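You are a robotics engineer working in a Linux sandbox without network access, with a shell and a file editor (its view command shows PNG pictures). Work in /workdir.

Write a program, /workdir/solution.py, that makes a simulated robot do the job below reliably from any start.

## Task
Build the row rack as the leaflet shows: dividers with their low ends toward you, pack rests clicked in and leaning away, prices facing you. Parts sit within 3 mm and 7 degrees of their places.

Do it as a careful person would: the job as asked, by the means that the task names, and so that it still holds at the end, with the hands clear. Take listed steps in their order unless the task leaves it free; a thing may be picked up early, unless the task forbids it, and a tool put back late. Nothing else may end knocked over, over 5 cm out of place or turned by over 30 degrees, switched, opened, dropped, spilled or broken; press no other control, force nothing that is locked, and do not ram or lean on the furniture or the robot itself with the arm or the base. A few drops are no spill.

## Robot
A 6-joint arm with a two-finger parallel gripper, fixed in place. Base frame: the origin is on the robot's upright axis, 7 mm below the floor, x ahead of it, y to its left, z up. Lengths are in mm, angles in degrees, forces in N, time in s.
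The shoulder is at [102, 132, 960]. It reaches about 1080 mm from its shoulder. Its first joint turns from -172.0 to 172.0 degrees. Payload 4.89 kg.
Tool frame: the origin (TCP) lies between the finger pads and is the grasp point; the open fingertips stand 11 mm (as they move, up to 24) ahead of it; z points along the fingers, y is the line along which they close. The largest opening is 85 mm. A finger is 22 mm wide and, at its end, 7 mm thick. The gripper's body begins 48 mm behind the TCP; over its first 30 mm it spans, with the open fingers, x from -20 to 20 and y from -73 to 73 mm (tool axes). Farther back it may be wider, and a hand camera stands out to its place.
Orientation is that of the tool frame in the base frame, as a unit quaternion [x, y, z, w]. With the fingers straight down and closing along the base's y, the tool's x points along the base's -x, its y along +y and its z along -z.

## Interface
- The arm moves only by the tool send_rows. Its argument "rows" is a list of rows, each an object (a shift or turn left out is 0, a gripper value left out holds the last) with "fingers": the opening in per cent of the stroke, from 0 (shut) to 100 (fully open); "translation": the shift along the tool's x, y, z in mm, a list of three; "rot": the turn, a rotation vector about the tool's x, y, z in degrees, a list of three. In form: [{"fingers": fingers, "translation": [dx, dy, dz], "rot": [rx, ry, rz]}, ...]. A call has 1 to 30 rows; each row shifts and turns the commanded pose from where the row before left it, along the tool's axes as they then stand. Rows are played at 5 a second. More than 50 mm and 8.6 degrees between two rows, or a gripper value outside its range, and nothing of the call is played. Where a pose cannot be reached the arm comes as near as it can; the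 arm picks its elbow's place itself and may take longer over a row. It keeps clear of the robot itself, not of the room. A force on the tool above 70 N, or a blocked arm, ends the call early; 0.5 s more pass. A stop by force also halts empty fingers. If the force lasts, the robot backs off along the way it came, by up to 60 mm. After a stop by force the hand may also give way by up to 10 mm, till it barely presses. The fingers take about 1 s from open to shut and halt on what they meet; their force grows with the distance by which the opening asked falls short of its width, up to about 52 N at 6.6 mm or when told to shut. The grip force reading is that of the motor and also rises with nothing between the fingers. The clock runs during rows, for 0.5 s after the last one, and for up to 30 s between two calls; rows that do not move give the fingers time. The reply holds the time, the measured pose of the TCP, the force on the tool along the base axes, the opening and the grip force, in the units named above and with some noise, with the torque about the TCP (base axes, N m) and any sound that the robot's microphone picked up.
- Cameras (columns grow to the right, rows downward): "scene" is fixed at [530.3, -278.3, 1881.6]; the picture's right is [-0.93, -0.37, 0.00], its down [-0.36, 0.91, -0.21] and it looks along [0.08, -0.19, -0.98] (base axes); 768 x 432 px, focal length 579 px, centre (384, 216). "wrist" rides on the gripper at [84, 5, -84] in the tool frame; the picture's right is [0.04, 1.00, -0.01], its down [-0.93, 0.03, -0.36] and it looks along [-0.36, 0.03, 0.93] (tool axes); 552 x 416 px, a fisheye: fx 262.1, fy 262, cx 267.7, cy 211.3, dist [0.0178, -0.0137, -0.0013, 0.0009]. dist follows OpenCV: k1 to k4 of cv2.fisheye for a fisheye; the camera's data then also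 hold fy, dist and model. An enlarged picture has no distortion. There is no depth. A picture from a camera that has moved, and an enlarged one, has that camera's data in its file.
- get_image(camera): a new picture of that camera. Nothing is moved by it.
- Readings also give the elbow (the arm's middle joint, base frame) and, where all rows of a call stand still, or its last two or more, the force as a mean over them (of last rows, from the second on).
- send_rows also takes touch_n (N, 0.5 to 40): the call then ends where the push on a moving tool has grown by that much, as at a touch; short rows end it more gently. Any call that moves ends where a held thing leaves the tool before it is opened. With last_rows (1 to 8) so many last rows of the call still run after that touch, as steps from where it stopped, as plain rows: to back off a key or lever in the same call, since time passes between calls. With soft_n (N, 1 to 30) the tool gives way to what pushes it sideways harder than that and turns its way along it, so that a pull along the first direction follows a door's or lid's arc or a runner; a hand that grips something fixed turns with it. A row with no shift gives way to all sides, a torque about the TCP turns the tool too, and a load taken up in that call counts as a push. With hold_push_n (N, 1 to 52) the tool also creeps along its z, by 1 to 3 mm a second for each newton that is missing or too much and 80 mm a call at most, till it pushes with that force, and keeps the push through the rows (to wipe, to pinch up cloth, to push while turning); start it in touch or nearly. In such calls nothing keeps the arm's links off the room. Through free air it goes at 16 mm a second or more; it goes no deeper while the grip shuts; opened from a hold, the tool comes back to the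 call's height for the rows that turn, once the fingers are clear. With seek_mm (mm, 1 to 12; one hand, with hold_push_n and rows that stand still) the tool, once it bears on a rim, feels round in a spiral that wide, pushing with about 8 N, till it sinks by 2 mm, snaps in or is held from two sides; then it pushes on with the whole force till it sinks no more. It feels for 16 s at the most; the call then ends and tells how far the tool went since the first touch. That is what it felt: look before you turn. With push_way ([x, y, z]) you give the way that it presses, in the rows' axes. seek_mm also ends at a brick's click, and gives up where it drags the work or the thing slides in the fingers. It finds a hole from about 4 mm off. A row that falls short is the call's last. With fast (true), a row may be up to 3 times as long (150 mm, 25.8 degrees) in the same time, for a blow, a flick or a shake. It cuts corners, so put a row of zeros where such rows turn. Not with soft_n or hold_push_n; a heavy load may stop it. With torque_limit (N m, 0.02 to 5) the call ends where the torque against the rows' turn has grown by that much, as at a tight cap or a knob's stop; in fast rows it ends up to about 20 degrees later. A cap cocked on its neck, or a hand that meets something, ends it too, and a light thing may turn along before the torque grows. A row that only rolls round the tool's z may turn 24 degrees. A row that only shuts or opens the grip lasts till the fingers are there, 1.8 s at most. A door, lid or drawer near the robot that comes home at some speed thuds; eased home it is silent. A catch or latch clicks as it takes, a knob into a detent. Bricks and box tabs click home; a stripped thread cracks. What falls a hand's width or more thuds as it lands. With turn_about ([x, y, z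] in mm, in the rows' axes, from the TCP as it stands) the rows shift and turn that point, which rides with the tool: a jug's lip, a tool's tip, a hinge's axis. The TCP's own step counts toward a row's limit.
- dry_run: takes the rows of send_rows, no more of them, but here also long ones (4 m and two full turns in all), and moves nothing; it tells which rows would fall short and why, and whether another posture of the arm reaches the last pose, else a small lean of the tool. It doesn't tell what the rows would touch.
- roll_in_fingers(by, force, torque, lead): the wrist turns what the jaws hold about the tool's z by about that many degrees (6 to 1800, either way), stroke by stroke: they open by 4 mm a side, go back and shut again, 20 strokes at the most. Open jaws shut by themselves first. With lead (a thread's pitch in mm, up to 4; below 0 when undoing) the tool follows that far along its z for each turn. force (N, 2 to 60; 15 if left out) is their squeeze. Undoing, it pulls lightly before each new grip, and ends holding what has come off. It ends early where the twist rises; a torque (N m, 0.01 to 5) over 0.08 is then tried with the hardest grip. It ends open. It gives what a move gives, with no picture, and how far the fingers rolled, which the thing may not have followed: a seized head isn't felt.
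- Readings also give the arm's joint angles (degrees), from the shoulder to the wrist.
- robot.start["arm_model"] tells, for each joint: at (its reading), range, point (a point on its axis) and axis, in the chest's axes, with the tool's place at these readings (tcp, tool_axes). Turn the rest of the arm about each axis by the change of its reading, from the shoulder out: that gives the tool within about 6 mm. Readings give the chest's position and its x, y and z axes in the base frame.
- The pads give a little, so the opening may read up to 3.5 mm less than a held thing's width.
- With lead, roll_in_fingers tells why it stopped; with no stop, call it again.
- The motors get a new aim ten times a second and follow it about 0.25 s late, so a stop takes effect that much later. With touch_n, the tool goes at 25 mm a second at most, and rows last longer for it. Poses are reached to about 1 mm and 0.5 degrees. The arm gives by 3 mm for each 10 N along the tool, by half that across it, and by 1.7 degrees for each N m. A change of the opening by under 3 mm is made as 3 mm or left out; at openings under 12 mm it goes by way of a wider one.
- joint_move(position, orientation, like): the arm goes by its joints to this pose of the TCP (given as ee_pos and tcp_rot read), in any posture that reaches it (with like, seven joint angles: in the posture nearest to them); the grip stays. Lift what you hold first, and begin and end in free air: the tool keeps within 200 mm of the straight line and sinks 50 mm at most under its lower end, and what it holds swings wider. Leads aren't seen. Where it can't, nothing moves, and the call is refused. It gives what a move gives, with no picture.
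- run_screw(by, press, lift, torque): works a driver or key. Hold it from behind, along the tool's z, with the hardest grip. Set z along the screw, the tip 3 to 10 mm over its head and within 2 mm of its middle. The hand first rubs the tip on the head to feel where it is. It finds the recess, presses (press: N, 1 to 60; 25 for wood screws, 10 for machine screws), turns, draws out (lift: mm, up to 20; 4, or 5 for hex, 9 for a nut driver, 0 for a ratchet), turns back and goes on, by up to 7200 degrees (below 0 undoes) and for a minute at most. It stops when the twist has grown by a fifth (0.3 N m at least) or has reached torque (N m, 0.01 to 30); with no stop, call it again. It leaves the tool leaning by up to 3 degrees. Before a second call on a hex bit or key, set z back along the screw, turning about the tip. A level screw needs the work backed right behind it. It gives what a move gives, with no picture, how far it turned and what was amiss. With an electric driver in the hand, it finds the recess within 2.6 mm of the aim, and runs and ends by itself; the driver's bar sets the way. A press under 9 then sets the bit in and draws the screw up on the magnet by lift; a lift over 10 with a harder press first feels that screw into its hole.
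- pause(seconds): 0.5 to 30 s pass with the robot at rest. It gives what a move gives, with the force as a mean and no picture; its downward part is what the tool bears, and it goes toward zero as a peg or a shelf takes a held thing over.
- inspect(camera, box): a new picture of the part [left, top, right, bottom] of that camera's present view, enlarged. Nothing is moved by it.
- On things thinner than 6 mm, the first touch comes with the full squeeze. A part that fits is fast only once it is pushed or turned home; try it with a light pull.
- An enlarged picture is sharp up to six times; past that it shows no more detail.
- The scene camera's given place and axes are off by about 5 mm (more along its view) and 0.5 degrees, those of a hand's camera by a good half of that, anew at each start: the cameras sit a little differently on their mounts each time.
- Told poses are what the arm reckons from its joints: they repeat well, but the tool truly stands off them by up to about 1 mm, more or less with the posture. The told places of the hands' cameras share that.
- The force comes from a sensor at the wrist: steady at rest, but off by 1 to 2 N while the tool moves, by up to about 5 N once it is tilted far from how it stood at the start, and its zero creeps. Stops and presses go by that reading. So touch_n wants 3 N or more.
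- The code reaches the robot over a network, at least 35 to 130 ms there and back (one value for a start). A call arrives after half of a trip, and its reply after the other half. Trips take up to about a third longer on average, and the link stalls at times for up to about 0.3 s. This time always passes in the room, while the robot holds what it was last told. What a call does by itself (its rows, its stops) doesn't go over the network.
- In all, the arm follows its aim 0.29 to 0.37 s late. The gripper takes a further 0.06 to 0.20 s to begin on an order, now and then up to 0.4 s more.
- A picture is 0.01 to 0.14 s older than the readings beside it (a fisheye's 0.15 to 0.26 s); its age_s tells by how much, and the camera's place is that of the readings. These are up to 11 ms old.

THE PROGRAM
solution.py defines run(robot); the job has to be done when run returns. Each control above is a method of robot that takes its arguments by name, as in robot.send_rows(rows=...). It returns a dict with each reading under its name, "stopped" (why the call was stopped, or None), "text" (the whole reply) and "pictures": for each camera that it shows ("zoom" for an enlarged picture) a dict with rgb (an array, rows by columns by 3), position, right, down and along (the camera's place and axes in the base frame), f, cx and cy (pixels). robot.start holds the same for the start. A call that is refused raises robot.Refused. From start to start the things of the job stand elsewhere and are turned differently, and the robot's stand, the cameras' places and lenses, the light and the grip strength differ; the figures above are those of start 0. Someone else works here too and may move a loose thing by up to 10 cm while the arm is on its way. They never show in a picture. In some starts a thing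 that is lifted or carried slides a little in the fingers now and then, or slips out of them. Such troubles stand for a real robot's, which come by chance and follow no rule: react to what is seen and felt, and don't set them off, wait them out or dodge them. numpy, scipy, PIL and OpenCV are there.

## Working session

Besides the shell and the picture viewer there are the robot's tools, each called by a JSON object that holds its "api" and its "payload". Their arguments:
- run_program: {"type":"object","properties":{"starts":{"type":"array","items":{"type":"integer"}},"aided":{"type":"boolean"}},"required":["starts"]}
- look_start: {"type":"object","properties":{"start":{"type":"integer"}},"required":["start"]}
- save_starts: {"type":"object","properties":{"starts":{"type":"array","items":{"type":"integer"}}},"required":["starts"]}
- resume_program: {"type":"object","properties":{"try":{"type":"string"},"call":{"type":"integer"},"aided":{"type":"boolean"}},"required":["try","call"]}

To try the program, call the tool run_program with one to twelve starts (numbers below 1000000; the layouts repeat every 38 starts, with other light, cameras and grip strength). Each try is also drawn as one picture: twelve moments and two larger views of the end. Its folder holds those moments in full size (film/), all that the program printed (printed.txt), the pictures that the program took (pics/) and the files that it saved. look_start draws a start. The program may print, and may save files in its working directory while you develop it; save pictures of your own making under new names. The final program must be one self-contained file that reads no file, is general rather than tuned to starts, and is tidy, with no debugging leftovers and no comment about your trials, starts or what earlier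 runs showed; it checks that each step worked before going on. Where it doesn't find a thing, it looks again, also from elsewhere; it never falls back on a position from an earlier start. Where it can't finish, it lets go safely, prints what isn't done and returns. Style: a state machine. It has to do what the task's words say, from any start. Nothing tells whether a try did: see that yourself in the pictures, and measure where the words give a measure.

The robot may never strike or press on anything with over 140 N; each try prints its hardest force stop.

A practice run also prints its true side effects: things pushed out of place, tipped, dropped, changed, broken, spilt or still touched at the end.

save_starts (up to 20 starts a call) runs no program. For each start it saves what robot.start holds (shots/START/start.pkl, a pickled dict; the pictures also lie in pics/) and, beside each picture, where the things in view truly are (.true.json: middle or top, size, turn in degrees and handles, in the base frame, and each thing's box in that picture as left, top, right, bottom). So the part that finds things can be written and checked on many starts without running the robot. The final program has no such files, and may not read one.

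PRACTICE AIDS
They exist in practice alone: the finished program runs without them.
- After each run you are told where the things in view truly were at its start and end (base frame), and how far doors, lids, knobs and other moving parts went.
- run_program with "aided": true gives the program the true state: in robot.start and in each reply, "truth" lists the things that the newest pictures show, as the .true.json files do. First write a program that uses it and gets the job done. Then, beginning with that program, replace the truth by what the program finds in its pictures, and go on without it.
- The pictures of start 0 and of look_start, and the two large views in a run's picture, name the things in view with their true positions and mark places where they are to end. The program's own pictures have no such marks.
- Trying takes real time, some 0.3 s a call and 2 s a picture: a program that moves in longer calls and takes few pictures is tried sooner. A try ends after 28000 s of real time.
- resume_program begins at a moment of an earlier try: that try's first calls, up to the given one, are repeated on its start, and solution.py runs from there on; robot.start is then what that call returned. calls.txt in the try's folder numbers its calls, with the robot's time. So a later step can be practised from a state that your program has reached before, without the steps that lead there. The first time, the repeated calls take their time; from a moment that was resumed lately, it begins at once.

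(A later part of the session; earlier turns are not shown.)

```bash
cd /workdir && cat src/80_handle.py src/90_job.py; cat dev/hook.py dev/lib.py dev/mk.sh dev/rep.py dev/v.py dev/drop.py
```

```text
# --------------------------------------------------------------------------- taking a part and putting it down

SEATED = 3.2   # a part is in its hole once it is no higher than this over the floor
PROBES = np.array([(0, 0), (0, -0.9), (0, 0.9), (0.9, 0), (-0.9, 0), (0, 0)])   # aims to try after meeting the rim


def still_there(view, world, part):
    """Whether a picture shows a part where it was measured."""
    others = world.things(part)
    T = refine([view], part.shape, part.T, (1, 1, 1, 1, 1, 1), (2, 1.5, 1), others)
    return support([view], part.shape, T, others) > 0.4 and gap(T, part.T)[0] < 4


def squared_up(held, grip):
    """A part's pose in the tool frame once the closing fingers have centred it and laid it against the pads."""
    off = held @ grip
    return shift(off[0, 3], 0, off[2, 3]) @ turn(Y * rotvec_of(off)[1]) @ inverse(grip)


def take(mover, part, tool, grip):
    """From the hover over a part: goes down to it by feel, grips it and lifts it."""
    arm, out, width = mover.arm, way_out(tool), part.kind.widths[grip]
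    reach = tip_ahead(width) - tip_ahead(arm.opening)   # the tips move ahead as they close
    flat = part.kind.name != "pack rest" and width > 2 * PLATE
    free = arm.force
    if arm.line(shift(*-out * (reach + 3) * flat) @ tool, 4, touch_n=6):
        arm.ease(free)
        arm.nudge(out * (reach + 0.3))
        if (arm.tool[:3, 3] - tool[:3, 3]) @ out > 4:
            raise Trouble("the fingers met something on the way to the part")
    arm.grip(0)
    if abs(arm.opening - width) > max(1.5, 0.1 * width):
        raise Trouble("the fingers did not close on the part")
    mover.load = Thing(part.shape, squared_up(inverse(arm.tool) @ part.T, part.kind.grips[grip]))
    part.T = None
    if arm.nudge(18 * Z, touch_n=15):
        part.T, mover.load = arm.tool @ mover.load.T, None
        raise Trouble("the part is stuck")


def measure_load(views, mover, part):
    """How well pictures from the present pose show the held part, and its pose in the hand as they show it."""
    tool, load = mover.arm.tool, mover.load
    closing = np.abs(load.T[1, :3])
    poses = [tool @ turn(Y * angle) @ load.T for angle in range(-15, 16, 3)]
    offsets = disc(24, 1.5) @ tool[:3, [0, 2, 1]].T
    guesses = [tool @ load.T, *(T for _, T in search(views, load.shape, part.likeness, poses, offsets, 1.5, keep=4))]
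    fits = [refine(views, load.shape, T, (*(3 - 2.5 * closing), *(0.5 + 2.5 * closing)), (3, 2, 1.5, 1, 0.7))
            for T in guesses]
    scores = [support(views, load.shape, T, slack=0.5) for T in fits]
    return max(scores), inverse(tool) @ fits[np.argmax(scores)]


def show_load(mover, eyes, part):
    """Holds the part's side up to the scene camera and measures how it sits in the fingers."""
    arm, world, eye = mover.arm, mover.world, eyes.scene_camera[:3, 3]
    poses = np.array([world.on_board(x, -230, z) @ turn(Z * yaw) @ frame(X, -Z) @ turn(X * lean) @ shift(z=-30)
                      for x in (-100, 50, 200) for z in (60, 100, 150) for yaw in range(0, 360, 15) for lean in (-50, 50)])
    poses = poses[mover.airy(poses, arm.hand(arm.opening), world.terrain())]
    q, spare = arm.kinematics.solve(poses)
    sight = unit(eye - poses[:, :3, 3])
    links = np.linalg.norm(np.cross(arm.kinematics.spheres(q) - eye, sight[:, None]), axis=2).min(axis=1)
    cost = np.abs(q - arm.joints).max(axis=1) + 60 * ramp(spare, 8, 0) + 0.5 * poses[:, 2, 3]
    cost += 600 * ramp(np.abs(dot(sight, poses[:, :3, 1])), 0.8, 0.5) + 600 * ramp(links, 140, 60)
    mover.travel(poses[np.argsort(cost)[:6]])
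    corners = apply(arm.tool @ mover.load.T, part.shape.corners)
    score, held = measure_load([eyes.zoom(camera, corners, 25) for camera in ("scene", "wrist")], mover, part)
    if score < 0.4:
        raise Trouble("it can't be seen how the part sits in the fingers")
    mover.load.T = held


def bring_over(mover, eyes, part, place):
    """Carries the part over a place and checks from there where the hole is and how the part sits in the fingers."""
    arm, load = mover.arm, mover.load
    mover.travel([shift(*place.up * (place.depth + 25)) @ place.T @ inverse(load.T)])
    if place.depth:
        view = eyes.zoom("wrist", apply(place.T, part.shape.corners), 50)
        if not track_host([view], mover, place.host, 12):
            find_hosts(mover, eyes)
            raise Trouble("the place has been moved")
    if part.kind.name == "pack rest":
        score, held = measure_load([eyes.zoom("wrist", apply(arm.tool @ load.T, part.shape.corners), 15)], mover, part)
        slid, turned = gap(held, load.T)
        if score > 0.5 and (slid > 3 or turned > 3):
            show_load(mover, eyes, part)
            mover.travel([shift(*place.up * (place.depth + 25)) @ place.T @ inverse(load.T)])


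def lower(mover, place):
    """Lowers the part onto its place, feeling for the hole if it meets the rim; tells whether it got there."""
    arm, seated = mover.arm, place.T @ inverse(mover.load.T)

    def height():
        return (arm.tool[:3, 3] - seated[:3, 3]) @ place.up

    arm.line(shift(*place.up * (place.depth + 22)) @ seated)
    if not place.depth:
        arm.line(shift(*-6 * place.up) @ seated, 2.5, touch_n=4)
        return height() < 15
    for aside in PROBES @ place.host.T[:3, :2].T:
        if not arm.line(shift(*aside + place.up * (place.depth + 4)) @ seated, 4, settle=0, touch_n=8):
            arm.line(shift(*aside - 6 * place.up) @ seated, 2.5, touch_n=6)
        if abs(height() - place.depth - 0.5) > 2:
            break
    if SEATED < height() < place.depth + 2.5:
        arm.push(-place.up, 9, seek_mm=3)
    return -SEATED < height() < SEATED


def click_in(arm, place, free):
    """Presses a pack rest till it snaps in; tells whether it did, by the sound or else by a light pull."""
    for newtons in (20, 30, 40, 50):
        if "snap" not in arm.heard:
            arm.push(-place.up, newtons)
    arm.ease(free)
    if "snap" in arm.heard or arm.nudge(5 * place.up, 0.7, touch_n=5):
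        return True
    arm.nudge(-7 * place.up, 2, touch_n=6)
    return False


def let_go(mover, part):
    """Opens the fingers and draws them clear of the part."""
    arm = mover.arm
    if mover.load:
        part.T, mover.load = arm.tool @ mover.load.T, None
    arm.grip(arm.opening + CLEARANCE)
    arm.nudge(HOVER * way_out(arm.tool), 10)
    arm.settle_aim()


def set_aside(mover, part):
    """Puts the held part down on a free spot of the table, as it is."""
    arm, world, terrain = mover.arm, mover.world, mover.world.terrain()
    spots = [world.on_board(x, -260, TABLE_TOP)[:3, 3] for x in (100, 0, 200, -100, 300)]
    spots.sort(key=lambda spot: terrain.above(spot + disc(70, 5)).min() < -3)
    mover.travel([pose(arm.aim[:3, :3], spot + 110 * Z) for spot in spots])
    arm.nudge(-110 * Z, 4, touch_n=4)
    let_go(mover, part)


# --------------------------------------------------------------------------- the job, as a state machine

MOST_ROUNDS = 3          # of looking for the kit, and of checking the finished rack
MOST_TRIES = 20          # takes and mishaps after which a part is given up
TOLERANCE = (2.6, 5.5)   # how far off its home, in mm and degrees, a part may be seen


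class State(enum.Enum):
    SURVEY = enum.auto()     # find the base and the board, calibrate the cameras
    STOCK = enum.auto()      # read the leaflet, find the parts, map what else stands about
    CHOOSE = enum.auto()     # name the next part
    LOCATE = enum.auto()     # measure where it is
    SEARCH = enum.auto()     # look for it if it isn't where it was
    JUDGE = enum.auto()      # tell whether it sits in a home of its
    TAKE = enum.auto()       # plan a hop and lift the part
    PUT = enum.auto()        # set it into its home, or down on its way there
    RETHINK = enum.auto()    # after a failed put: measure the grip anew and choose a place anew
    INSPECT = enum.auto()    # check the whole rack
    FINISH = enum.auto()     # tell what isn't done, empty the hand and draw it back
    DONE = enum.auto()


def sits_in(part, T, home, leeway=1.0):
    """Whether a part seen at pose T is in a home; it can't truly be lower than the home's floor."""
    off = shift(*-part.shape.middle) @ inverse(home.T) @ T @ shift(*part.shape.middle)
    off[2, 3] = max(off[2, 3], off[2, 3] / 3)
    return np.all(np.divide(gap(np.eye(4), off), TOLERANCE) < leeway)


class Builder:
    """Each state is the method of its name, which gives the next state or raises Trouble."""

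    def __init__(self, robot):
        self.arm = Arm(robot)
        self.eyes = Eyes(robot, self.arm)
        self.mover = Mover(self.arm, self.eyes)
        self.world = self.part = self.match = self.grip = self.place = None
        self.views, self.failed_looks, self.inspections = [], 0, 0

    def run(self):
        state = State.SURVEY
        while state is not State.DONE:
            try:
                state = getattr(self, state.name.lower())()
            except Trouble as trouble:
                print(f"{state.name}: {trouble}")
                state = self.after(state, trouble)

    def after(self, state, trouble):
        """The state to go on with after a trouble."""
        if state in (State.SURVEY, State.STOCK):
            self.failed_looks += 1
            return State.SURVEY if self.failed_looks < MOST_ROUNDS else State.FINISH
        if state in (State.INSPECT, State.FINISH):
            return State(state.value + 1)
        self.part.tries += 1
        if isinstance(trouble, Dropped):
            self.part.T, self.part.last_spot, self.mover.load = None, self.arm.tool[:3, 3], None
            self.part.haunts = [T for T in (self.match.T, self.place.T) if np.hypot(*(T - self.arm.tool)[:2, 3]) < 70]
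        if self.mover.load:
            return State.RETHINK if self.part.tries < MOST_TRIES else State.FINISH
        return State.CHOOSE

    def survey(self):
        self.mover.park()
        self.world, self.views = survey(self.mover, self.eyes, 25 * self.failed_looks)
        return State.STOCK

    def stock(self):
        world, triples = self.world, overviews(self.mover, self.eyes, 25 * self.failed_looks)
        views = [*self.views[1:], *(triple[0] for triple in triples), *scene_tiles(self.mover, self.eyes)]
        place_leaflet(world, views)
        world.parts = kit_parts(world, self.arm, read_leaflet(world, views))
        world.clutter = unexplained(world, np.vstack([relief(world, *triple) for triple in triples]))
        take_stock(views, world)
        return State.CHOOSE

    def choose(self):
        self.part = next((part for part in self.world.parts if not part.home and part.tries < MOST_TRIES), None)
        if self.part:
            return State.LOCATE
        return State.INSPECT if self.inspections < MOST_ROUNDS else State.FINISH

    def locate(self):
        part, self.match = self.part, Match()
        if part.T is not None:
            part.last_spot, part.haunts = part.middle, [part.T]
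        return State.JUDGE if self.check(part.haunts) > SURE else State.SEARCH

    def check(self, guesses):
        """Looks closely at guessed poses till the part is surely found; gives the best score so far."""
        for guess in guesses:
            if self.match.score <= SURE:
                self.match = best_of([self.match, look_closely(self.mover, self.eyes, self.part, guess)])
        return self.match.score

    def search(self):
        part, self.part.T, self.part.price_seen = self.part, None, 0.0
        if part.last_spot is not None and self.check(candidates_near(self.mover, self.eyes, part, part.last_spot)) > SEEN:
            return State.JUDGE
        if self.check(candidates_anywhere(self.mover, self.eyes, part)) > SEEN:
            return State.JUDGE
        part.tries += MOST_TRIES // 2
        raise Trouble(f"a {part.kind.name} is nowhere to be seen")

    def judge(self):
        part, world, views = self.part, self.world, self.match.views
        part.T = self.match.T
        world.clutter = unexplained(world, world.clutter)
        if part.kind.name == "fence":
            turn_by_price(views, world, part)
        home = min(part.homes, key=lambda place: gap(place.T, part.T)[0])
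        if gap(home.T, part.T)[0] < 15 and track_host(views, self.mover, world.base, 12):
            if sits_in(part, part.T, home) and (part.clicked or part.kind.name != "pack rest"):
                part.home = home
                return State.CHOOSE
        return State.TAKE

    def take(self):
        part = self.part
        tool, self.grip, self.place = plan_take(self.arm, self.world, part)
        self.arm.bad_poses.append(tool)
        self.mover.travel([shift(*HOVER * way_out(tool)) @ tool], part.kind.widths[self.grip] + CLEARANCE)
        if not still_there(self.eyes.zoom("wrist", part.corners), self.world, part):
            raise Trouble(f"the {part.kind.name} is no longer where it was")
        try:
            take(self.mover, part, tool, self.grip)
        except Trouble:
            if not self.mover.load:
                let_go(self.mover, part)
            raise
        self.arm.bad_poses.pop()
        part.tries, part.clicked = part.tries + 1, False
        return State.PUT

    def put(self):
        arm, mover, part, place = self.arm, self.mover, self.part, self.place
        bring_over(mover, self.eyes, part, place)
        free, arm.heard = arm.force, ""
        if not lower(mover, place):
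            arm.nudge(HOVER * place.up, 10)
            arm.settle_aim()
            raise Trouble(f"the {part.kind.name} did not go in")
        clicked = part.kind.name == "pack rest" and place in part.homes and click_in(arm, place, free)
        arm.ease(free)
        let_go(mover, part)
        part.clicked = clicked and "pop" not in arm.heard
        return State.CHOOSE

    def rethink(self):
        part = self.part
        self.arm.bad_poses.append(self.place.T @ part.kind.grips[self.grip])
        show_load(self.mover, self.eyes, part)
        hop = plan_hop(self.arm, self.world, part, np.where(np.arange(len(part.kind.grips)) == self.grip, 0, np.inf))
        if hop is None:
            set_aside(self.mover, part)
            return State.CHOOSE
        self.place = hop[1]
        return State.PUT

    def inspect(self):
        world, self.inspections = self.world, self.inspections + 1
        views = views_of(self.mover, self.eyes, world.base.corners, 330, 50, 3)
        if not track_host(views, self.mover, world.base, 12):
            find_hosts(self.mover, self.eyes)
        fitted = [part for part in world.parts if part.home]
        for part in fitted:
            match = best_match(views, world, part, [part.T @ turn(X * lean) for lean in (-3, 0, 3)])
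            if match.score < SEEN or not sits_in(part, match.T, part.home, 1.4):
                part.home = None
        return State.FINISH if all(part.home for part in fitted) else State.CHOOSE

    def finish(self):
        parts = self.world.parts if self.world else []
        missing = [part.kind.name for part in parts if not part.home] if parts else ["any part"]
        print("Not fitted: " + ", ".join(missing) if missing else "The rack is built.")
        if self.mover.load:
            set_aside(self.mover, self.part)
        self.mover.park()
        return State.DONE


def run(robot):
    Builder(robot).run()


import pickle,time,builtins,traceback
np.set_printoptions(suppress=True,precision=2,linewidth=170)
LOG=[];TAG=[''];B=[None];NOW=[0];TRACE=open('trace.txt','w');SNAP=[];T0=time.time()
def note(*a): builtins.print('%6.1f'%NOW[0],*a,file=TRACE,flush=True)
def print(*a): note('!!',*a);builtins.print(*a)
def six(D): return np.r_[D[:3,3],rotvec_of(D)].round(1)
def brd(T): return six(inverse(B[0].mover.world.board.T)@T)
_vi=View.__init__
def _logged(self,picture,mount,tint,arm):
    _vi(self,picture,mount,tint,arm);self.index=len(LOG)
    p=dict(picture);p['rgb']=cv2.imencode('.png',np.asarray(picture['rgb']))[1];m=B[0].mover;w=m.world
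    LOG.append(dict(tag=TAG[0],picture=p,tool=arm.tool,opening=arm.opening,joints=arm.joints,load=m.load and m.load.T,
        world=w and (w.base.T,w.board.T,[q.T for q in w.parts]),part=w.parts.index(B[0].part) if w and B[0].part in w.parts else None))
View.__init__=_logged
def wrap(name,after):
    f=globals()[name]
    def g(*a,**k):
        pre=after(*a,**k);next(pre)
        r=f(*a,**k)
        try: pre.send(r)
        except StopIteration: pass
        return r
    globals()[name]=g
def _w(name): return lambda f: wrap(name,f)
@_w('best_match')
def _(views,world,part,guesses):
    s,T,_=yield
    if TAG[0]!='stock' or 1: note('  match %.2f'%s,[v.index for v in views][:4],None if T is None else brd(T),'vs guess',None if T is None else six(inverse(guesses[0])@T))
@_w('turn_by_price')
def _(v,w,p):
    r=yield
    note('  price %.1f'%p.price_seen)
@_w('read_leaflet')
def _(*a):
    r=yield
    B[0].colours=r;note('  hues',np.angle(r,deg=True))
LAST=[0]
@_w('support')
def _(*a,**k):
    r=yield
    LAST.append(r)
@_w('track_host')
def _(views,mover,host,radius):
    T=host.T;r=yield
    note('  host',r,[v.index for v in views],np.array(LAST[-3:]),six(inverse(T)@host.T))
@_w('still_there')
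def _(view,*a):
    r=yield
    note('  still',r,view.index,'%.2f'%LAST[-1])
@_w('measure_load')
def _(views,mover,part):
    s,T=yield
    note('  load %.2f'%s,[v.index for v in views],'in tool',np.r_[T[:3,3]-mover.load.T[:3,3],rotvec_of(T@inverse(mover.load.T))].round(1))
@_w('plan_take')
def _(arm,world,part):
    t=time.time();tool,g,pl=yield
    note('  plan grip',g,'w %.0f cost %.0f tilt %.0f ->'%(part.kind.widths[g],part.kind.costs[g],angle_between(tool[:3,2],-Z)),'home' if pl in part.homes else 'stop',pl.local[:3,3].round(),'tilt %.0f'%angle_between((pl.T@part.kind.grips[g])[:3,2],-Z),'%.1fs'%(time.time()-t))
@_w('lower')
def _(mover,place):
    REF[0]=place.T@inverse(mover.load.T);r=yield
    note('  lower',r,six(inverse(place.T)@mover.arm.tool@mover.load.T))
@_w('take')
def _(mover,part,tool,grip):
    REF[0]=tool;r=yield
    note('  took',six(mover.load.T@part.kind.grips[grip]))
@_w('click_in')
def _(*a):
    r=yield
    note('  click',r)
REF=[None];CALLS=[0]
class Spy:
    def __init__(s,r): s.r=r;s.start=r.start;s.Refused=r.Refused
    def __getattr__(s,n):
        def f(**k):
            if n=='send_rows': k=tamper(k)
            r=getattr(s.r,n)(**k);NOW[0]=r.get('t',NOW[0]);CALLS[0]+=1
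            if n=='send_rows' and (REF[0] is not None or r.get('stopped') or r.get('heard')):
                d=(np.array(r['ee_pos'])-REF[0][:3,3])@B[0].world.board.T[:3,:3] if REF[0] is not None else ''
                note('     #%d'%CALLS[0],len(k['rows']),{a:b for a,b in k.items() if a not in('rows','push_way')} or '',np.round(d,1) if len(d) else '','F',np.round(r.get('mean force',r['force']),1),'o',r['opening'],(r.get('stopped') or '')[:42],r.get('heard') or '')
            return r
        return f
def tamper(k): return k
_travel=Mover.travel
def _t(self,*a,**k): REF[0]=None;return _travel(self,*a,**k)
Mover.travel=_t
for _s in State:
    _n=_s.name.lower()
    if hasattr(Builder,_n):
        def _m(self,f=getattr(Builder,_n),n=_n):
            TAG[0]=n;note(n.upper(),self.world.parts.index(self.part) if self.part else '','real %.0f'%(time.time()-T0));r=f(self)
            if n=='judge' and self.place and self.part.T is not None and gap(self.place.T,self.part.T)[0]<30: note('  off place',six(inverse(self.place.T)@self.part.T))
            return r
        setattr(Builder,_n,_m)
def run(robot):
    b=B[0]=Builder(Spy(robot))
    try: b.run()
    except Exception: note(traceback.format_exc());raise
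    finally:
        w=b.mover.world;out=dict(log=LOG,start=robot.start,mounts=b.eyes.mounts,tints=b.eyes.tints,colours=getattr(b,'colours',None))
        if w: out.update(base=w.base.T,board=w.board.T,scale=w.scale,clutter=w.clutter,leaflet=(w.leaflet.T,w.leaflet.shape.scale))
        pickle.dump(out,open('log.pkl','wb'))
import pickle,json,os,sys,glob,time
sys.path.insert(0,'/workdir')
for _f in sorted(glob.glob('/workdir/src/*.py')): exec(compile(open(_f).read(),_f,'exec'))
exec(open('/workdir/dev/layouts.py').read().split('\n',1)[1])
from mont import mont
np.set_printoptions(suppress=True,precision=2,linewidth=170)
class FakeRobot:
    def __init__(s,st): s.start=st
def start_of(s): return pickle.load(open(f'/workdir/shots/{s}/start.pkl','rb'))
def draw(view,things,others=(),gain=.8,text=''):
    im=np.ascontiguousarray((255*(view.rgb[:,:,::-1]/255)**gain).astype('u1'))
    for k,t in enumerate(things):
        if t.T is None: continue
        for p in outline_in(view,t.shape,t.T,[o for o in others if o is not t])[2]:
            cv2.circle(im,tuple((p*16).round().astype(int)),14,[(0,0,255),(0,255,0),(255,0,255),(255,255,0)][k%4],-1,cv2.LINE_AA,4)
    cv2.putText(im,text,(3,18),0,.65,(0,0,0),4);cv2.putText(im,text,(3,18),0,.65,(0,255,255),1)
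    return im
def load(run,fresh=False):
    d=glob.glob(f'/workdir/runs/{run}*')[0];s=int(d.split('start')[1]);L=pickle.load(open(d+'/log.pkl','rb'))
    st=L.get('start') or start_of(s);arm=Arm(FakeRobot(st));eyes=Eyes(arm.robot,arm)
    if not fresh and 'mounts' in L:
        for k in eyes.mounts: eyes.mounts[k][:]=L['mounts'][k]
    def view(i):
        e=L['log'][i];p=dict(e['picture']);p['rgb']=cv2.imdecode(p['rgb'],1)
        arm.tool,arm.opening,arm.joints=e['tool'],e['opening'],e['joints'];arm.aim=arm.tool
        v=eyes.view('scene' if np.linalg.norm(p['position']-e['tool'][:3,3])>200 else 'wrist',p);v.tag=e['tag'];v.index=i;return v
    L['view']=view;L['tagged']=lambda *t:[view(i) for i,e in enumerate(L['log']) if e['tag'] in t];L['eyes']=eyes;L['arm']=arm;L['s']=s
    if 'tints' in L and not fresh:
        for k in eyes.tints: eyes.tints[k][:]=L['tints'][k]
    elif 'base' in L and not fresh:
        white=apply(L['base'],grid(range(-140, 141, 7), range(-35, 51, 7), [0]))
        for tint in eyes.tints.values():
            rgb=np.vstack([v.colours(white[v.shows(white)]) for v in L['tagged']('survey')[1:] if v.tint is tint]);rgb = rgb[rgb.max(axis=1) <= max(245, np.percentile(rgb.max(axis=1), 30))]
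            tint*=np.median(rgb/rgb.mean(axis=1,keepdims=True).clip(1),axis=0)
    return L
exec(open('/workdir/dev/truth.py').read())
def world_at(L,i):
    """world as it was when picture i was taken"""
    e=L['log'][i];w=World(e['world'][0],L['scale']);w.board.T=e['world'][1];w.leaflet=Thing(leaflet_shape(420,L['leaflet'][1]),L['leaflet'][0]);w.clutter=L['clutter']
    w.parts=kit_parts(w,L['arm'],L['colours'])
    for p,T in zip(w.parts,e['world'][2]): p.T=T
    return w,(w.parts[e['part']] if e['part'] is not None else None)
def six(D): return np.r_[D[:3,3],rotvec_of(D)].round(1)
cd /workdir; cat src/*.py dev/hook.py "$@" > solution.py; python -c "import ast;ast.parse(open('solution.py').read())"
def rep(f,a,b):
    import glob
    f=glob.glob(f'/workdir/src/{f}*')[0] if f[0].isdigit() else f
    s=open(f).read();assert s.count(a)==1,(s.count(a),a);open(f,'w').write(s.replace(a,b))
exec(open('/workdir/dev/lib.py').read())
# v.py run "indices" cols [o] : logged pictures, with the part's pose as known at the next picture
L=load(sys.argv[1]);ims=[];idx=list(eval(sys.argv[2]));sc=float(sys.argv[5]) if len(sys.argv)>5 else .7
for i in idx:
    v=L['view'](i);th=[]
    if len(sys.argv)>4 and sys.argv[4]=='o':
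        w,p=world_at(L,i);e=L['log'][i];th=[Thing(p.shape,e['tool']@e['load']) if e['load'] is not None else p]
    ims.append(cv2.resize(draw(v,th,text=f'{i} {v.tag}'),None,fx=sc*552/v.size[0],fy=sc*552/v.size[0],interpolation=cv2.INTER_AREA))
mont(ims,'/tmp/m.png',int(sys.argv[3]))

RNG=[None];DROPPED=set()
_follow=Arm.follow
def _f(self,poses,opening=None,settle=2,**o):
    b=B[0]
    if RNG[0] is None: RNG[0]=np.random.default_rng(int(np.sum(b.eyes.lenses['scene']['rgb'])))
    if TAG[0]=='put' and settle==3 and b.mover.load and id(b.part) not in DROPPED:
        DROPPED.add(id(b.part))
        if RNG[0].random()<(0.25 if b.part.kind.name=='pack rest' else 0.3):
            n=RNG[0].integers(1,len(poses)+1);_follow(self,poses[:n],None,0);self.grip(self.opening+10);note('DROP at',brd(self.tool@b.mover.load.T),n,len(poses));self.send([STILL]*3)
            raise Dropped('dropped on purpose')
    return _follow(self,poses,opening,settle,**o)
Arm.follow=_f
```

```bash
cd /workdir && ls runs/ | tail -14; grep -v '^ *[0-9.]* *#' runs/028*38015/trace.txt | cut -c1-170 | head -150
```

```text
027_start38001
027_start38003
028_start38002
028_start38008
028_start38009
028_start38010
028_start38011
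028_start38012
028_start38013
028_start38014
028_start38015
028_start38018
028_start38019
028_start38021
   0.0 SURVEY  real 0
  19.9 STOCK  real 22
  70.2   hues [-143.63   50.12  131.31]
  70.2   match 0.87 [2, 4, 6, 8] [-266.1  -64.8  -11.    -2.4    2.7  -91.4] vs guess [ 0.7  0.1  3.8  0.8  0.2 -1.4]
  70.2   match 0.84 [2, 4, 6, 8] [-217.2  -64.6  -11.3   -2.3    2.6  -91.2] vs guess [ 0.6 -0.3  3.5  0.8  0.2 -1.2]
  70.2   match 0.78 [2, 4, 6, 8] [216.4 -64.2 -14.   -0.6   0.5 -90.2] vs guess [ 0.1 -0.8  0.7  3.3 -0.  -0.2]
  70.2   match 0.76 [2, 4, 6, 8] [263.4 -60.7 -21.6   1.5  -0.4 -89.6] vs guess [-3.3 -2.6 -7.   5.2  0.7  0.4]
  70.2   match 0.80 [2, 4, 6, 8] [-123.5 -148.2  -14.3   -0.1    0.3   -0. ] vs guess [-1.4 -1.3  1.7 -0.1  0.3 -0. ]
  70.2   match 0.84 [2, 4, 6, 8] [ 122.1 -148.2  -18.7   -1.4   -0.2   -0.2] vs guess [ 0.  -1.3 -2.7 -1.4 -0.2 -0.2]
  70.2   match 0.89 [2, 4, 6, 8] [   0.1 -148.4  -14.5    0.1    0.2   -0.2] vs guess [ 0.1 -1.5  1.5  0.1  0.2 -0.2]
  70.2   match 0.71 [2, 4, 6, 8] [198.3  24.7   3.   86.6  80.   58.7] vs guess [  -1.7   -5.1    3.3   -4.8  -29.8 -175.1]
  70.2   match 0.71 [2, 4, 6, 8] [ 289.3 -184.6    6.7   98.8   70.6   46.8] vs guess [  -0.5  -18.1   -1.7   -2.5  -39.  -173.4]
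  70.2   match 0.78 [2, 4, 6, 8] [-349.4   53.8   -6.3   67.7   83.3   72.1] vs guess [ -3.8   0.2   0.2   9.   11.2 178.3]
  70.2   match 0.43 [2, 4, 6, 8] [222.4  24.9  -4.5 -69.1 -73.5  72.2] vs guess [-8.3  0.2  0.8 -1.5 -1.5 91.1]
  70.2   match 0.20 [2, 4, 6, 8] [-160.9 -159.2    9.3    6.5   87.6    7.6] vs guess [  -1.8   -2.1    4.7   -5.2  -23.3 -169.9]
  70.2   match 0.43 [2, 4, 6, 8] [254.5 -14.8 -13.6 -84.1   6.7   4.9] vs guess [ 36.   15.3  46.2  -2.1 -96.3  10.1]
  70.2   match 0.78 [2, 4, 6, 8] [-349.4   53.8   -6.3   67.7   83.3   72.1] vs guess [  -1.  -192.4 -513.8  -12.2   12.7   -6.3]
  70.2   match 0.71 [2, 4, 6, 8] [198.3  24.7   3.   86.6  80.   58.8] vs guess [-0. -0. -0. -0. -0.  0.]
  70.2   match 0.71 [2, 4, 6, 8] [ 289.3 -184.6    6.7   98.8   70.6   46.9] vs guess [-203.8   44.4   92.7    5.5  -13.4    5.6]
  70.2 CHOOSE  real 236
  70.2 LOCATE 0 real 236
 110.2   match 0.78 [35, 36, 37] [-344.4   54.    -5.2   66.7   82.7   72. ] vs guess [-0.7  1.7  4.8 -0.9 -0.2 -0.6]
 110.2 JUDGE 0 real 258
 110.2 TAKE 0 real 258
 110.2   plan grip 37 w 35 cost 20 tilt 59 -> home [-105.   19.  -10.] tilt 38 0.7s
 118.4   still True 38 0.73
 125.5   took [0.8 0.  4.7 0.  0.  0. ]
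 125.5 PUT 0 real 268
 137.5   host True [39] [0.66 0.57 0.65] [ 0.6 -1.4  0.  -0.   0.  -0. ]
 137.5   load 0.45 [40] in tool [-10.    0.1 -10.2  -0.1  -8.8  -0. ]
 171.9   lower False [ 1.7  0.9  9.2 -0.3 -0.5 -0.6]
 173.8 !! PUT: the pack rest did not go in
 173.8 RETHINK 0 real 316
 177.7   load 0.42 [41, 42] in tool [-14.1  -0.9   7.2   0.1 -11.1  -0. ]
 177.7 PUT 0 real 321
 182.4   host True [43] [0.7  0.7  0.22] [-0.1 -0.4  0.  -0.   0.   0. ]
 182.4   load 0.55 [44] in tool [  9.1  -0.6 -17.9  -0.    4.6  -0.1]
 187.1   load 0.58 [45, 46] in tool [ 4.9 -1.3 -4.8  0.4  6.1 -0.1]
 224.7   lower False [ 0.   0.   9.7 -0.3  0.2  1.9]
 226.8 !! PUT: the pack rest did not go in
 226.8 RETHINK 0 real 370
 231.1   load 0.56 [47, 48] in tool [-10.    1.4   2.7   0.4  -8.    0.4]
 231.1 PUT 0 real 375
 236.1   host True [49] [0.69 0.69 0.28] [ 0.6 -0.   0.  -0.  -0.   0. ]
 236.1   load 0.76 [50] in tool [ 2.1  0.  -1.3 -0.   1.2  0.2]
 269.8   lower False [-0.3  0.8  8.9 -0.3 -0.1  0.2]
 271.9 !! PUT: the pack rest did not go in
 271.9 RETHINK 0 real 416
 276.2   load 0.52 [51, 52] in tool [-14.9   1.1   1.1  -0.4 -16.4   0.3]
 276.2 PUT 0 real 421
 281.6   host True [53] [0.77 0.77 0.56] [ 0.4 -0.6  0.  -0.   0.  -0. ]
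 281.6   load 0.69 [54] in tool [ 3.1  0.2 -1.3 -0.5  4.7  0.2]
 286.7   load 0.75 [55, 56] in tool [-1.1  0.6  3.3 -0.4  4.6  0. ]
 320.6   lower True [ 1.8 -2.7  0.9 -0.3 -0.7  2.6]
 336.0   click False
 342.0 CHOOSE 0 real 485
 342.0 LOCATE 0 real 485
 349.4   match 0.77 [57, 58, 59] [-104.    20.1   -7.6    0.5   -0.6   -0.7] vs guess [-3.3  3.5  5.7  0.9  0.2 -3.4]
 349.4 JUDGE 0 real 493
 349.4   host True [57, 59, 58] [0.85 0.7  0.85] [-1.4  2.6  0.   0.  -0.  -0. ]
 349.4   off place [ 0.4  1.   2.2  0.5 -0.6 -0.7]
 349.4 TAKE 0 real 493
 349.4   plan grip 648 w 35 cost 0 tilt 1 -> home [-105.   19.  -10.] tilt 0 0.6s
 357.8   still True 60 0.92
 364.2   took [ 0.4  0.   0.3  0.  -0.1  0. ]
 364.2 PUT 0 real 504
 366.4   host True [61] [0.73 0.73 0.77] [1.2 1.6 0.1 0.  0.  0.5]
 366.4   load 0.79 [62] in tool [-1.3 -0.4 -1.7  0.2 -2.8 -0.1]
 371.9   lower True [-0.  -0.1  1.8 -0.2  0.  -0.2]
 381.1   click True
 384.2 CHOOSE 0 real 526
 384.2 LOCATE 0 real 526
 392.4   match 0.79 [63, 64, 65] [-104.9   18.4   -9.8   -0.7    0.3    2. ] vs guess [-1.7 -1.  -0.3 -0.7  0.1  1.6]
 392.4 JUDGE 0 real 535
 392.4   host True [63, 64, 65] [0.83 0.54 0.46] [-1.4 -1.8  0.  -0.   0.  -0.2]
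 392.4   off place [-0.2  0.1 -0.1 -0.6  0.3  1.7]
 392.4 CHOOSE 0 real 535
 392.4 LOCATE 1 real 535
 402.1   match 0.69 [66, 67, 68] [193.9  24.    5.3  85.2  80.   55.5] vs guess [-0.8  0.7 -4.9 -0.1 -2.1 -2.4]
 402.1 JUDGE 1 real 545
 402.1 TAKE 1 real 545
 402.1 !! TAKE: there is no way to take the pack rest home
 402.1 CHOOSE 1 real 548
 402.1 LOCATE 1 real 548
 414.2   match 0.65 [69, 70, 71] [193.9  23.7   3.4  84.3  80.2  57.3] vs guess [-0.3 -1.7  0.6 -0.9  1.4  0.2]
 414.2 SEARCH 1 real 558
 434.5   match 0.66 [72, 75, 78] [193.2  23.4   5.6  84.4  81.4  55.3] vs guess [ 2.2  3.1  1.3  0.1 -4.  -0.5]
 434.5   match 0.61 [72, 75, 78] [195.2  22.9  -2.  -68.5  70.6 -72. ] vs guess [ 0.7 -0.1  3.2  0.4  2.9 -1.1]
 434.5   match 0.43 [72, 75, 78] [273.5  12.9  -6.7 -65.1 -69.1  69.8] vs guess [-1.7  4.5  0.5  2.8  3.2 -2.1]
 434.5   match 0.00 [72, 75, 78] [ 163.2  212.2   15.1    0.9 -145.3  104.2] vs guess [  3.4 -26.4   4.6 -18.3  -5.2  -2.1]
 434.5   match 0.44 [72, 75, 78] [187.7  23.    2.1 129.1  -1.  119. ] vs guess [ 2.3  0.8 -3.4  4.  -4.4 -3.2]
 434.5   match 0.00 [72, 75, 78] [168.5 215.5   9.7 122.1  -9.3   0.5] vs guess [ 1.6 14.3 -6.7 12.5  1.   4.1]
 434.5   match 0.43 [72, 75, 78] [194.2  23.9  -0.9  17.2  90.2 -13. ] vs guess [0.8 1.7 2.7 3.5 1.3 2.3]
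 434.5   match 0.40 [72, 75, 78] [275.8  26.8  -2.1  86.4 -70.1 -60.9] vs guess [-10.   -5.4   0.3  -6.5   2.5  -5.3]
 434.5   match 0.61 [72, 75, 78] [191.1  22.8  -2.7 -66.3  68.9 -73.4] vs guess [ 5.9  4.8  5.7 -4.  -9.  13.1]
 434.5   match 0.14 [72, 75, 78] [ 161.7  159.5   45.1  -21.4 -104.4    6.5] vs guess [  1.6 -22.   11.3 -26.6  -9.2 -29.8]
 434.5   match 0.40 [72, 75, 78] [200.4  42.7  -1.4  16.1  93.7 -82.7] vs guess [  2.8  17.9   6.1  23.6   9.3 -49.9]
 471.4   match 0.69 [81, 82, 83] [194.5  23.7   8.7  85.3  82.5  55.9] vs guess [0.3 3.4 0.2 1.  1.  0.5]
 471.4 JUDGE 1 real 716
 471.4 TAKE 1 real 716
 471.4 !! TAKE: there is no way to take the pack rest home
 471.4 CHOOSE 1 real 724
 471.4 LOCATE 1 real 724
 486.0   match 0.67 [84, 85, 86] [194.1  22.9   7.1  86.9  81.9  56.3] vs guess [-0.8 -1.6  0.2  0.6 -0.1  1.3]
 486.0 SEARCH 1 real 735
 506.6   match 0.62 [87, 90, 93] [192.6  22.7   6.4  85.2  81.   57.3] vs guess [ 1.2  2.6 -2.5 -0.2 -2.9  1.1]
 506.6   match 0.60 [87, 90, 93] [191.4  22.4   2.4 -69.   70.9 -71.4] vs guess [-0.8 -4.5 -0.4 -0.2  2.7 -0.9]
 506.6   match 0.46 [87, 90, 93] [280.7  21.9  -7.1  82.5 -70.3 -63.9] vs guess [  2.  -10.9  -0.4  -9.5   0.1  -4.3]
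 506.6   match 0.39 [87, 90, 93] [274.6  28.1   3.8 -70.4 -72.5  73.9] vs guess [ 1.  -6.   1.9 -1.5 -0.2  3.1]
 506.6   match 0.42 [87, 90, 93] [195.9  24.4  -5.7   7.8  87.2 -20.6] vs guess [ 5.6  1.3  1.2  2.5 -3.  -8. ]
 506.6   match 0.62 [87, 90, 93] [194.9  22.1   2.4 -70.4  72.1 -70.5] vs guess [-3.  -4.4 -8.6 -2.   2.6 -1. ]
 506.6   match 0.47 [87, 90, 93] [192.   24.3  -3.1 126.   -0.9 127.8] vs guess [-2.9  0.3 -0.4 -1.2  0.9 -0.2]
 506.6   match 0.00 [87, 90, 93] [ 164.6  217.4   -1.    -0.5 -130.7  122.5] vs guess [ -2.9 -10.3   0.3  -3.4   3.2  -0.2]
 506.6   match 0.61 [87, 90, 93] [194.6  22.    2.7 -70.3  72.1 -70.2] vs guess [  6.   -6.6  13.3 -15.6  -7.2  13. ]
 506.6   match 0.57 [87, 90, 93] [285.9  17.5 -18.9  58.6 -63.2 -75.7] vs guess [  -8.     7.7   -0.5  -11.2   19.9 -160.3]
 506.6   match 0.21 [87, 90, 93] [180.  -15.5 -12.   49.4   2.1   0.7] vs guess [  36.   -16.8   -1.9  112.3   -0.3 -105.5]
 544.0   match 0.73 [96, 97, 98] [194.2  21.8   4.5  85.1  81.1  57.5] vs guess [-0.9 -1.2  2.2 -0.1  0.2 -0. ]
 544.0 JUDGE 1 real 875
 544.0 TAKE 1 real 875
 544.0 !! TAKE: there is no way to take the pack rest home
 544.0 CHOOSE 1 real 879
 544.0 LOCATE 1 real 879
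 556.4   match 0.72 [99, 100, 101] [194.1  21.8   4.8  85.5  81.   57.7] vs guess [-0.   0.2 -0.2  0.2 -0.   0.3]
 556.4 JUDGE 1 real 889
 556.4 TAKE 1 real 889
 556.4 !! TAKE: there is no way to take the pack rest home
 556.4 CHOOSE 1 real 893
 556.4 LOCATE 1 real 893
 568.7   match 0.73 [102, 103, 104] [194.3  21.7   4.7  85.4  80.9  57.6] vs guess [-0.  -0.1  0.3 -0.1 -0.1 -0.1]
 568.7 JUDGE 1 real 902
 568.7 TAKE 1 real 903
 568.7 !! TAKE: there is no way to take the pack rest home
 568.7 CHOOSE 1 real 906
 568.7 LOCATE 1 real 906
 580.9   match 0.76 [105, 106, 107] [194.   21.9   5.1  85.8  80.8  58. ] vs guess [ 0.2  0.3 -0.5  0.1  0.1  0.5]
 580.9 JUDGE 1 real 916
 580.9 TAKE 1 real 916
 580.9 !! TAKE: there is no way to take the pack rest home
 580.9 CHOOSE 1 real 920
 580.9 LOCATE 1 real 920
 593.1   match 0.72 [108, 109, 110] [194.1  21.9   5.   85.5  80.8  57.9] vs guess [-0.  -0.1  0.1 -0.1  0.  -0.2]
 593.1 JUDGE 1 real 930
 593.1 TAKE 1 real 930
 593.1 !! TAKE: there is no way to take the pack rest home
 593.1 CHOOSE 1 real 936
 593.1 LOCATE 1 real 936
 605.5   match 0.75 [111, 112, 113] [194.   21.9   5.2  85.6  81.   57.6] vs guess [-0.   0.1 -0.1  0.2 -0.1 -0.1]
 605.5 JUDGE 1 real 946
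 605.5 TAKE 1 real 946
 605.5 !! TAKE: there is no way to take the pack rest home
```

```bash
cd /workdir && cat /tmp/b.py; cat dev/t_mem.py; cat dev/t_plan.py; cat dev/truth.py
```

```text
exec(open('/workdir/dev/lib.py').read())
def fingers_shape(opening, backs=True):
    pad = [(x, y, back) for y in (0, 6.75) for x, back in ((9.25, 0.8), (10.75, 9.55), (10.75, 37.3))]
    backing = [(6.5, 6.75, 5), (6.5, 11, 5), (6.5, 13.7, 9), (6.5, 6.75, 29), (6.5, 13.7, 29)]
    return Shape([[(across * x, side * (opening / 2 + y), tip_ahead(opening) - back) for across in (-1, 1) for x, y, back in solid]
                  for solid in (pad, backing)[:1 + backs] for side in (-1, 1)], spacing=1.5)
ims=[];S=[]
for d in sorted(glob.glob('runs/02[68]*/log.pkl')):
  L=load(d[5:-8])
  for i,e in enumerate(L['log']):
    if e['load'] is None or np.linalg.norm(e['picture']['position']-e['tool'][:3,3])<200: continue
    v=L['view'](i);h=v.in_front[0];v.in_front=[];v.spheres=np.zeros((0,3));F=fingers_shape(e['opening'])
    w,p=world_at(L,i);ld=Thing(p.shape,e['tool']@e['load'])
    fits=[refine([v],F,h.T@shift(*o[[0,2,1]]),(3,.01,3,.01,.01,.01),(2,1.5,1,.7),[ld]) for o in disc(3,2)];sc=[support([v],F,T,[ld],slack=.4) for T in fits];T=fits[np.argmax(sc)]
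    print(d[9:-8],i,p.kind.name[0],'%.2f'%max(sc),six(inverse(h.T)@T)[[0,2]],((v.project(T[:3,3])-v.project(h.T[:3,3]))/v.magnification(T[:3,3])).round(1))
    c=v.project(apply(T,[0,0,5])).astype(int);r=65;im=cv2.resize((255*(v.rgb[c[1]-r:c[1]+r,c[0]-r:c[0]+r,::-1]/255)**.6).astype('u1'),None,fx=3,fy=3,interpolation=cv2.INTER_CUBIC)
    for q in outline_in(v,F,T,[ld])[2]: cv2.circle(im,tuple(((q-c+r+.5)*3-.5).round().astype(int)),1,(0,255,0),-1)
    ims.append(im)
mont(ims[::len(ims)//8][:8],'/tmp/m.png',4)
import resource,tracemalloc
exec(open('/workdir/dev/lib.py').read())
print('imports',rss(),cv2.getNumThreads())
L=load('028_start38012');w=World(L['base'],L['scale']);arm=L['arm'];print('log',rss())
st=L['tagged']('stock');tr=[st[i:i+3] for i in range(0,21,3)];vs=L['tagged']('survey')[2::2]+st[0:21:3]+st[21:];w.base.T,w.board.T=L['log'][st[0].index]['world'][:2];print('views',rss())
tracemalloc.start()
def m(n,f):
    tracemalloc.reset_peak();a=tracemalloc.get_traced_memory()[0];t=time.time();r=f();b,c=tracemalloc.get_traced_memory();print(n,'kept',(b-a)>>20,'peak',(c-a)>>20,'%.1fs'%(time.time()-t),rss(),flush=True);return r
m('leaflet',lambda:place_leaflet(w,vs));w.parts=m('kit',lambda:kit_parts(w,arm,read_leaflet(w,vs)))
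w.clutter=m('relief',lambda:unexplained(w,np.vstack([relief(w,*t) for t in tr])));print(len(w.clutter))
m('spots',lambda:likely_spots(vs,w,w.parts[0],w.clutter,6))
m('stock',lambda:take_stock(vs,w));p=w.parts[0]
m('plan',lambda:plan_take(arm,w,p))
mv=Mover(arm,L['eyes']);mv.world=w;mv.travel=lambda *a:0
m('look',lambda:mv.look_at(p.middle,200))
m('near',lambda:nearby_guesses(vs[4:7],w,p,p.T))
m('tumbled',lambda:tumbled_guesses(vs,w,p,p.middle))
m('lying',lambda:lying_guesses(vs[4:7],w,p,p.middle+disc(170,3),[0]))
m('table',lambda:lying_guesses(vs[4:11],w,p,apply(w.board.T, grid(*(np.arange(low, high, 3) for low, high in zip(*TABLE)), [0])),[0]))
exec(open('/workdir/dev/lib.py').read())
for s in eval(sys.argv[1]):
    if s==24: continue
    arm=Arm(FakeRobot(start_of(s)));TB,k,t=layout(s);TB=TB@shift(z=-1);w=World(TB,k);w.clutter=np.zeros((0,3))
    w.leaflet.T=w.on_board(0,0,-500);w.parts=kit_parts(w,arm,[1,1j,-1]);TP=true_parts(s)
    for n in ('rest','divider','fence'):
        for p,T in zip([p for p in w.parts if p.kind.name.endswith(n)],[T for m,T in TP if m==n]): p.T=T
    line='%d %s'%(s,apply(inverse(TB),arm.kinematics.origin)[:2].round())
    for p in w.parts:
        if p.T is None: continue
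        txt=' '+p.kind.name[0]
        try:
            for hops in range(1,6):
                tool,g,pl=plan_take(arm,w,p);lean=gap(tool,p.T@p.kind.grips[g])[1];c=grip_costs(arm,w.terrain(p),p.kind,p.T,True)[g];c2=grip_costs(arm,w.terrain(p),p.kind,pl.T,True)[g]
                txt+='>%.0f/%.0f/%.0f'%(c,p.kind.costs[g],c2)+('L%.0f'%lean if lean>1 else '');p.T=pl.T
                if pl in p.homes: p.home=pl;break
        except Trouble as e: txt+=' FAIL';p.T=None;hops=9
        if hops>1: line+=txt
    print(line,flush=True)
def true_parts(s,k=None):
    """[(kind name, T)] from the saved truth"""
    TB,k0,t=layout(s);k=k or k0;out=[]
    seen={}
    for f in glob.glob(f'/workdir/shots/{s%38}/pics/*.true.json')+glob.glob(f'/workdir/shots/{38000+s%38}/pics/*.true.json'):
        for o in json.load(open(f))['things']:
            if 'centre' in o: seen[(o['name'],tuple(np.round(np.array(o['centre'])/6)))]=o
    for o in seen.values():
        T=true_pose(o,k)
        if T is not None and not any(np.linalg.norm(T[:3,3]-U[:3,3])<10 for _,U in out): out.append((o['name'].split()[1],T))
    return out
def true_pose(o,k):
    h={'pack rest':39.2,'row divider':35.5,'price fence':22}.get(o['name'])
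    if h: return shift(*o['centre'])@turn(Z*o['yaw'])@turn(X*o['tilt'])@shift(z=-h*k)
```

```bash
cd /workdir && python dev/v.py 028_start38015 "[35,36,37,38,66,67,68,69,70,71,105,106]" 4 o 0.8; grep -E 'no way|plan grip' runs/028*38015/trace.txt | cut -c1-150 | awk '{k=$0; sub(/^ *[0-9.]+/,"",k); if(k!=p) print; p=k}'
```

```text
 110.2   plan grip 37 w 35 cost 20 tilt 59 -> home [-105.   19.  -10.] tilt 38 0.7s
 349.4   plan grip 648 w 35 cost 0 tilt 1 -> home [-105.   19.  -10.] tilt 0 0.6s
 402.1 !! TAKE: there is no way to take the pack rest home
1388.5   plan grip 14 w 4 cost 0 tilt 0 -> home [-157.    3.  -10.] tilt 0 0.8s
1459.3   plan grip 14 w 4 cost 0 tilt 0 -> home [-52.   3. -10.] tilt 0 0.8s
1518.8   plan grip 14 w 4 cost 0 tilt 1 -> home [-52.   3. -10.] tilt 0 0.6s
1570.7   plan grip 14 w 4 cost 0 tilt 2 -> home [-52.   3. -10.] tilt 0 0.6s
1750.6   plan grip 15 w 4 cost 0 tilt 2 -> home [ 52.   3. -10.] tilt 0 0.7s
1839.8 !! TAKE: there is no way to take the divider home
2019.3   plan grip 135 w 4 cost 0 tilt 1 -> home [ 52.   3. -10.] tilt 0 0.6s
2062.5   plan grip 135 w 4 cost 0 tilt 0 -> home [ 52.   3. -10.] tilt 0 0.4s
2093.2   plan grip 135 w 4 cost 0 tilt 1 -> home [ 52.   3. -10.] tilt 0 0.5s
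2124.5   plan grip 135 w 4 cost 0 tilt 2 -> home [ 52.   3. -10.] tilt 0 0.4s
2155.2   plan grip 135 w 4 cost 0 tilt 0 -> home [ 52.   3. -10.] tilt 0 0.4s
2196.2 !! TAKE: there is no way to take the fence home
2204.5   plan grip 12 w 4 cost 0 tilt 1 -> home [-105.  -54.  -10.] tilt 0 0.6s
2260.1   plan grip 12 w 4 cost 0 tilt 1 -> home [  0. -54. -10.] tilt 0 0.5s
2307.7   plan grip 12 w 4 cost 0 tilt 1 -> home [105. -54. -10.] tilt 0 0.4s
2386.9   plan grip 14 w 4 cost 0 tilt 3 -> home [-157.    3.  -10.] tilt 0 0.6s
```

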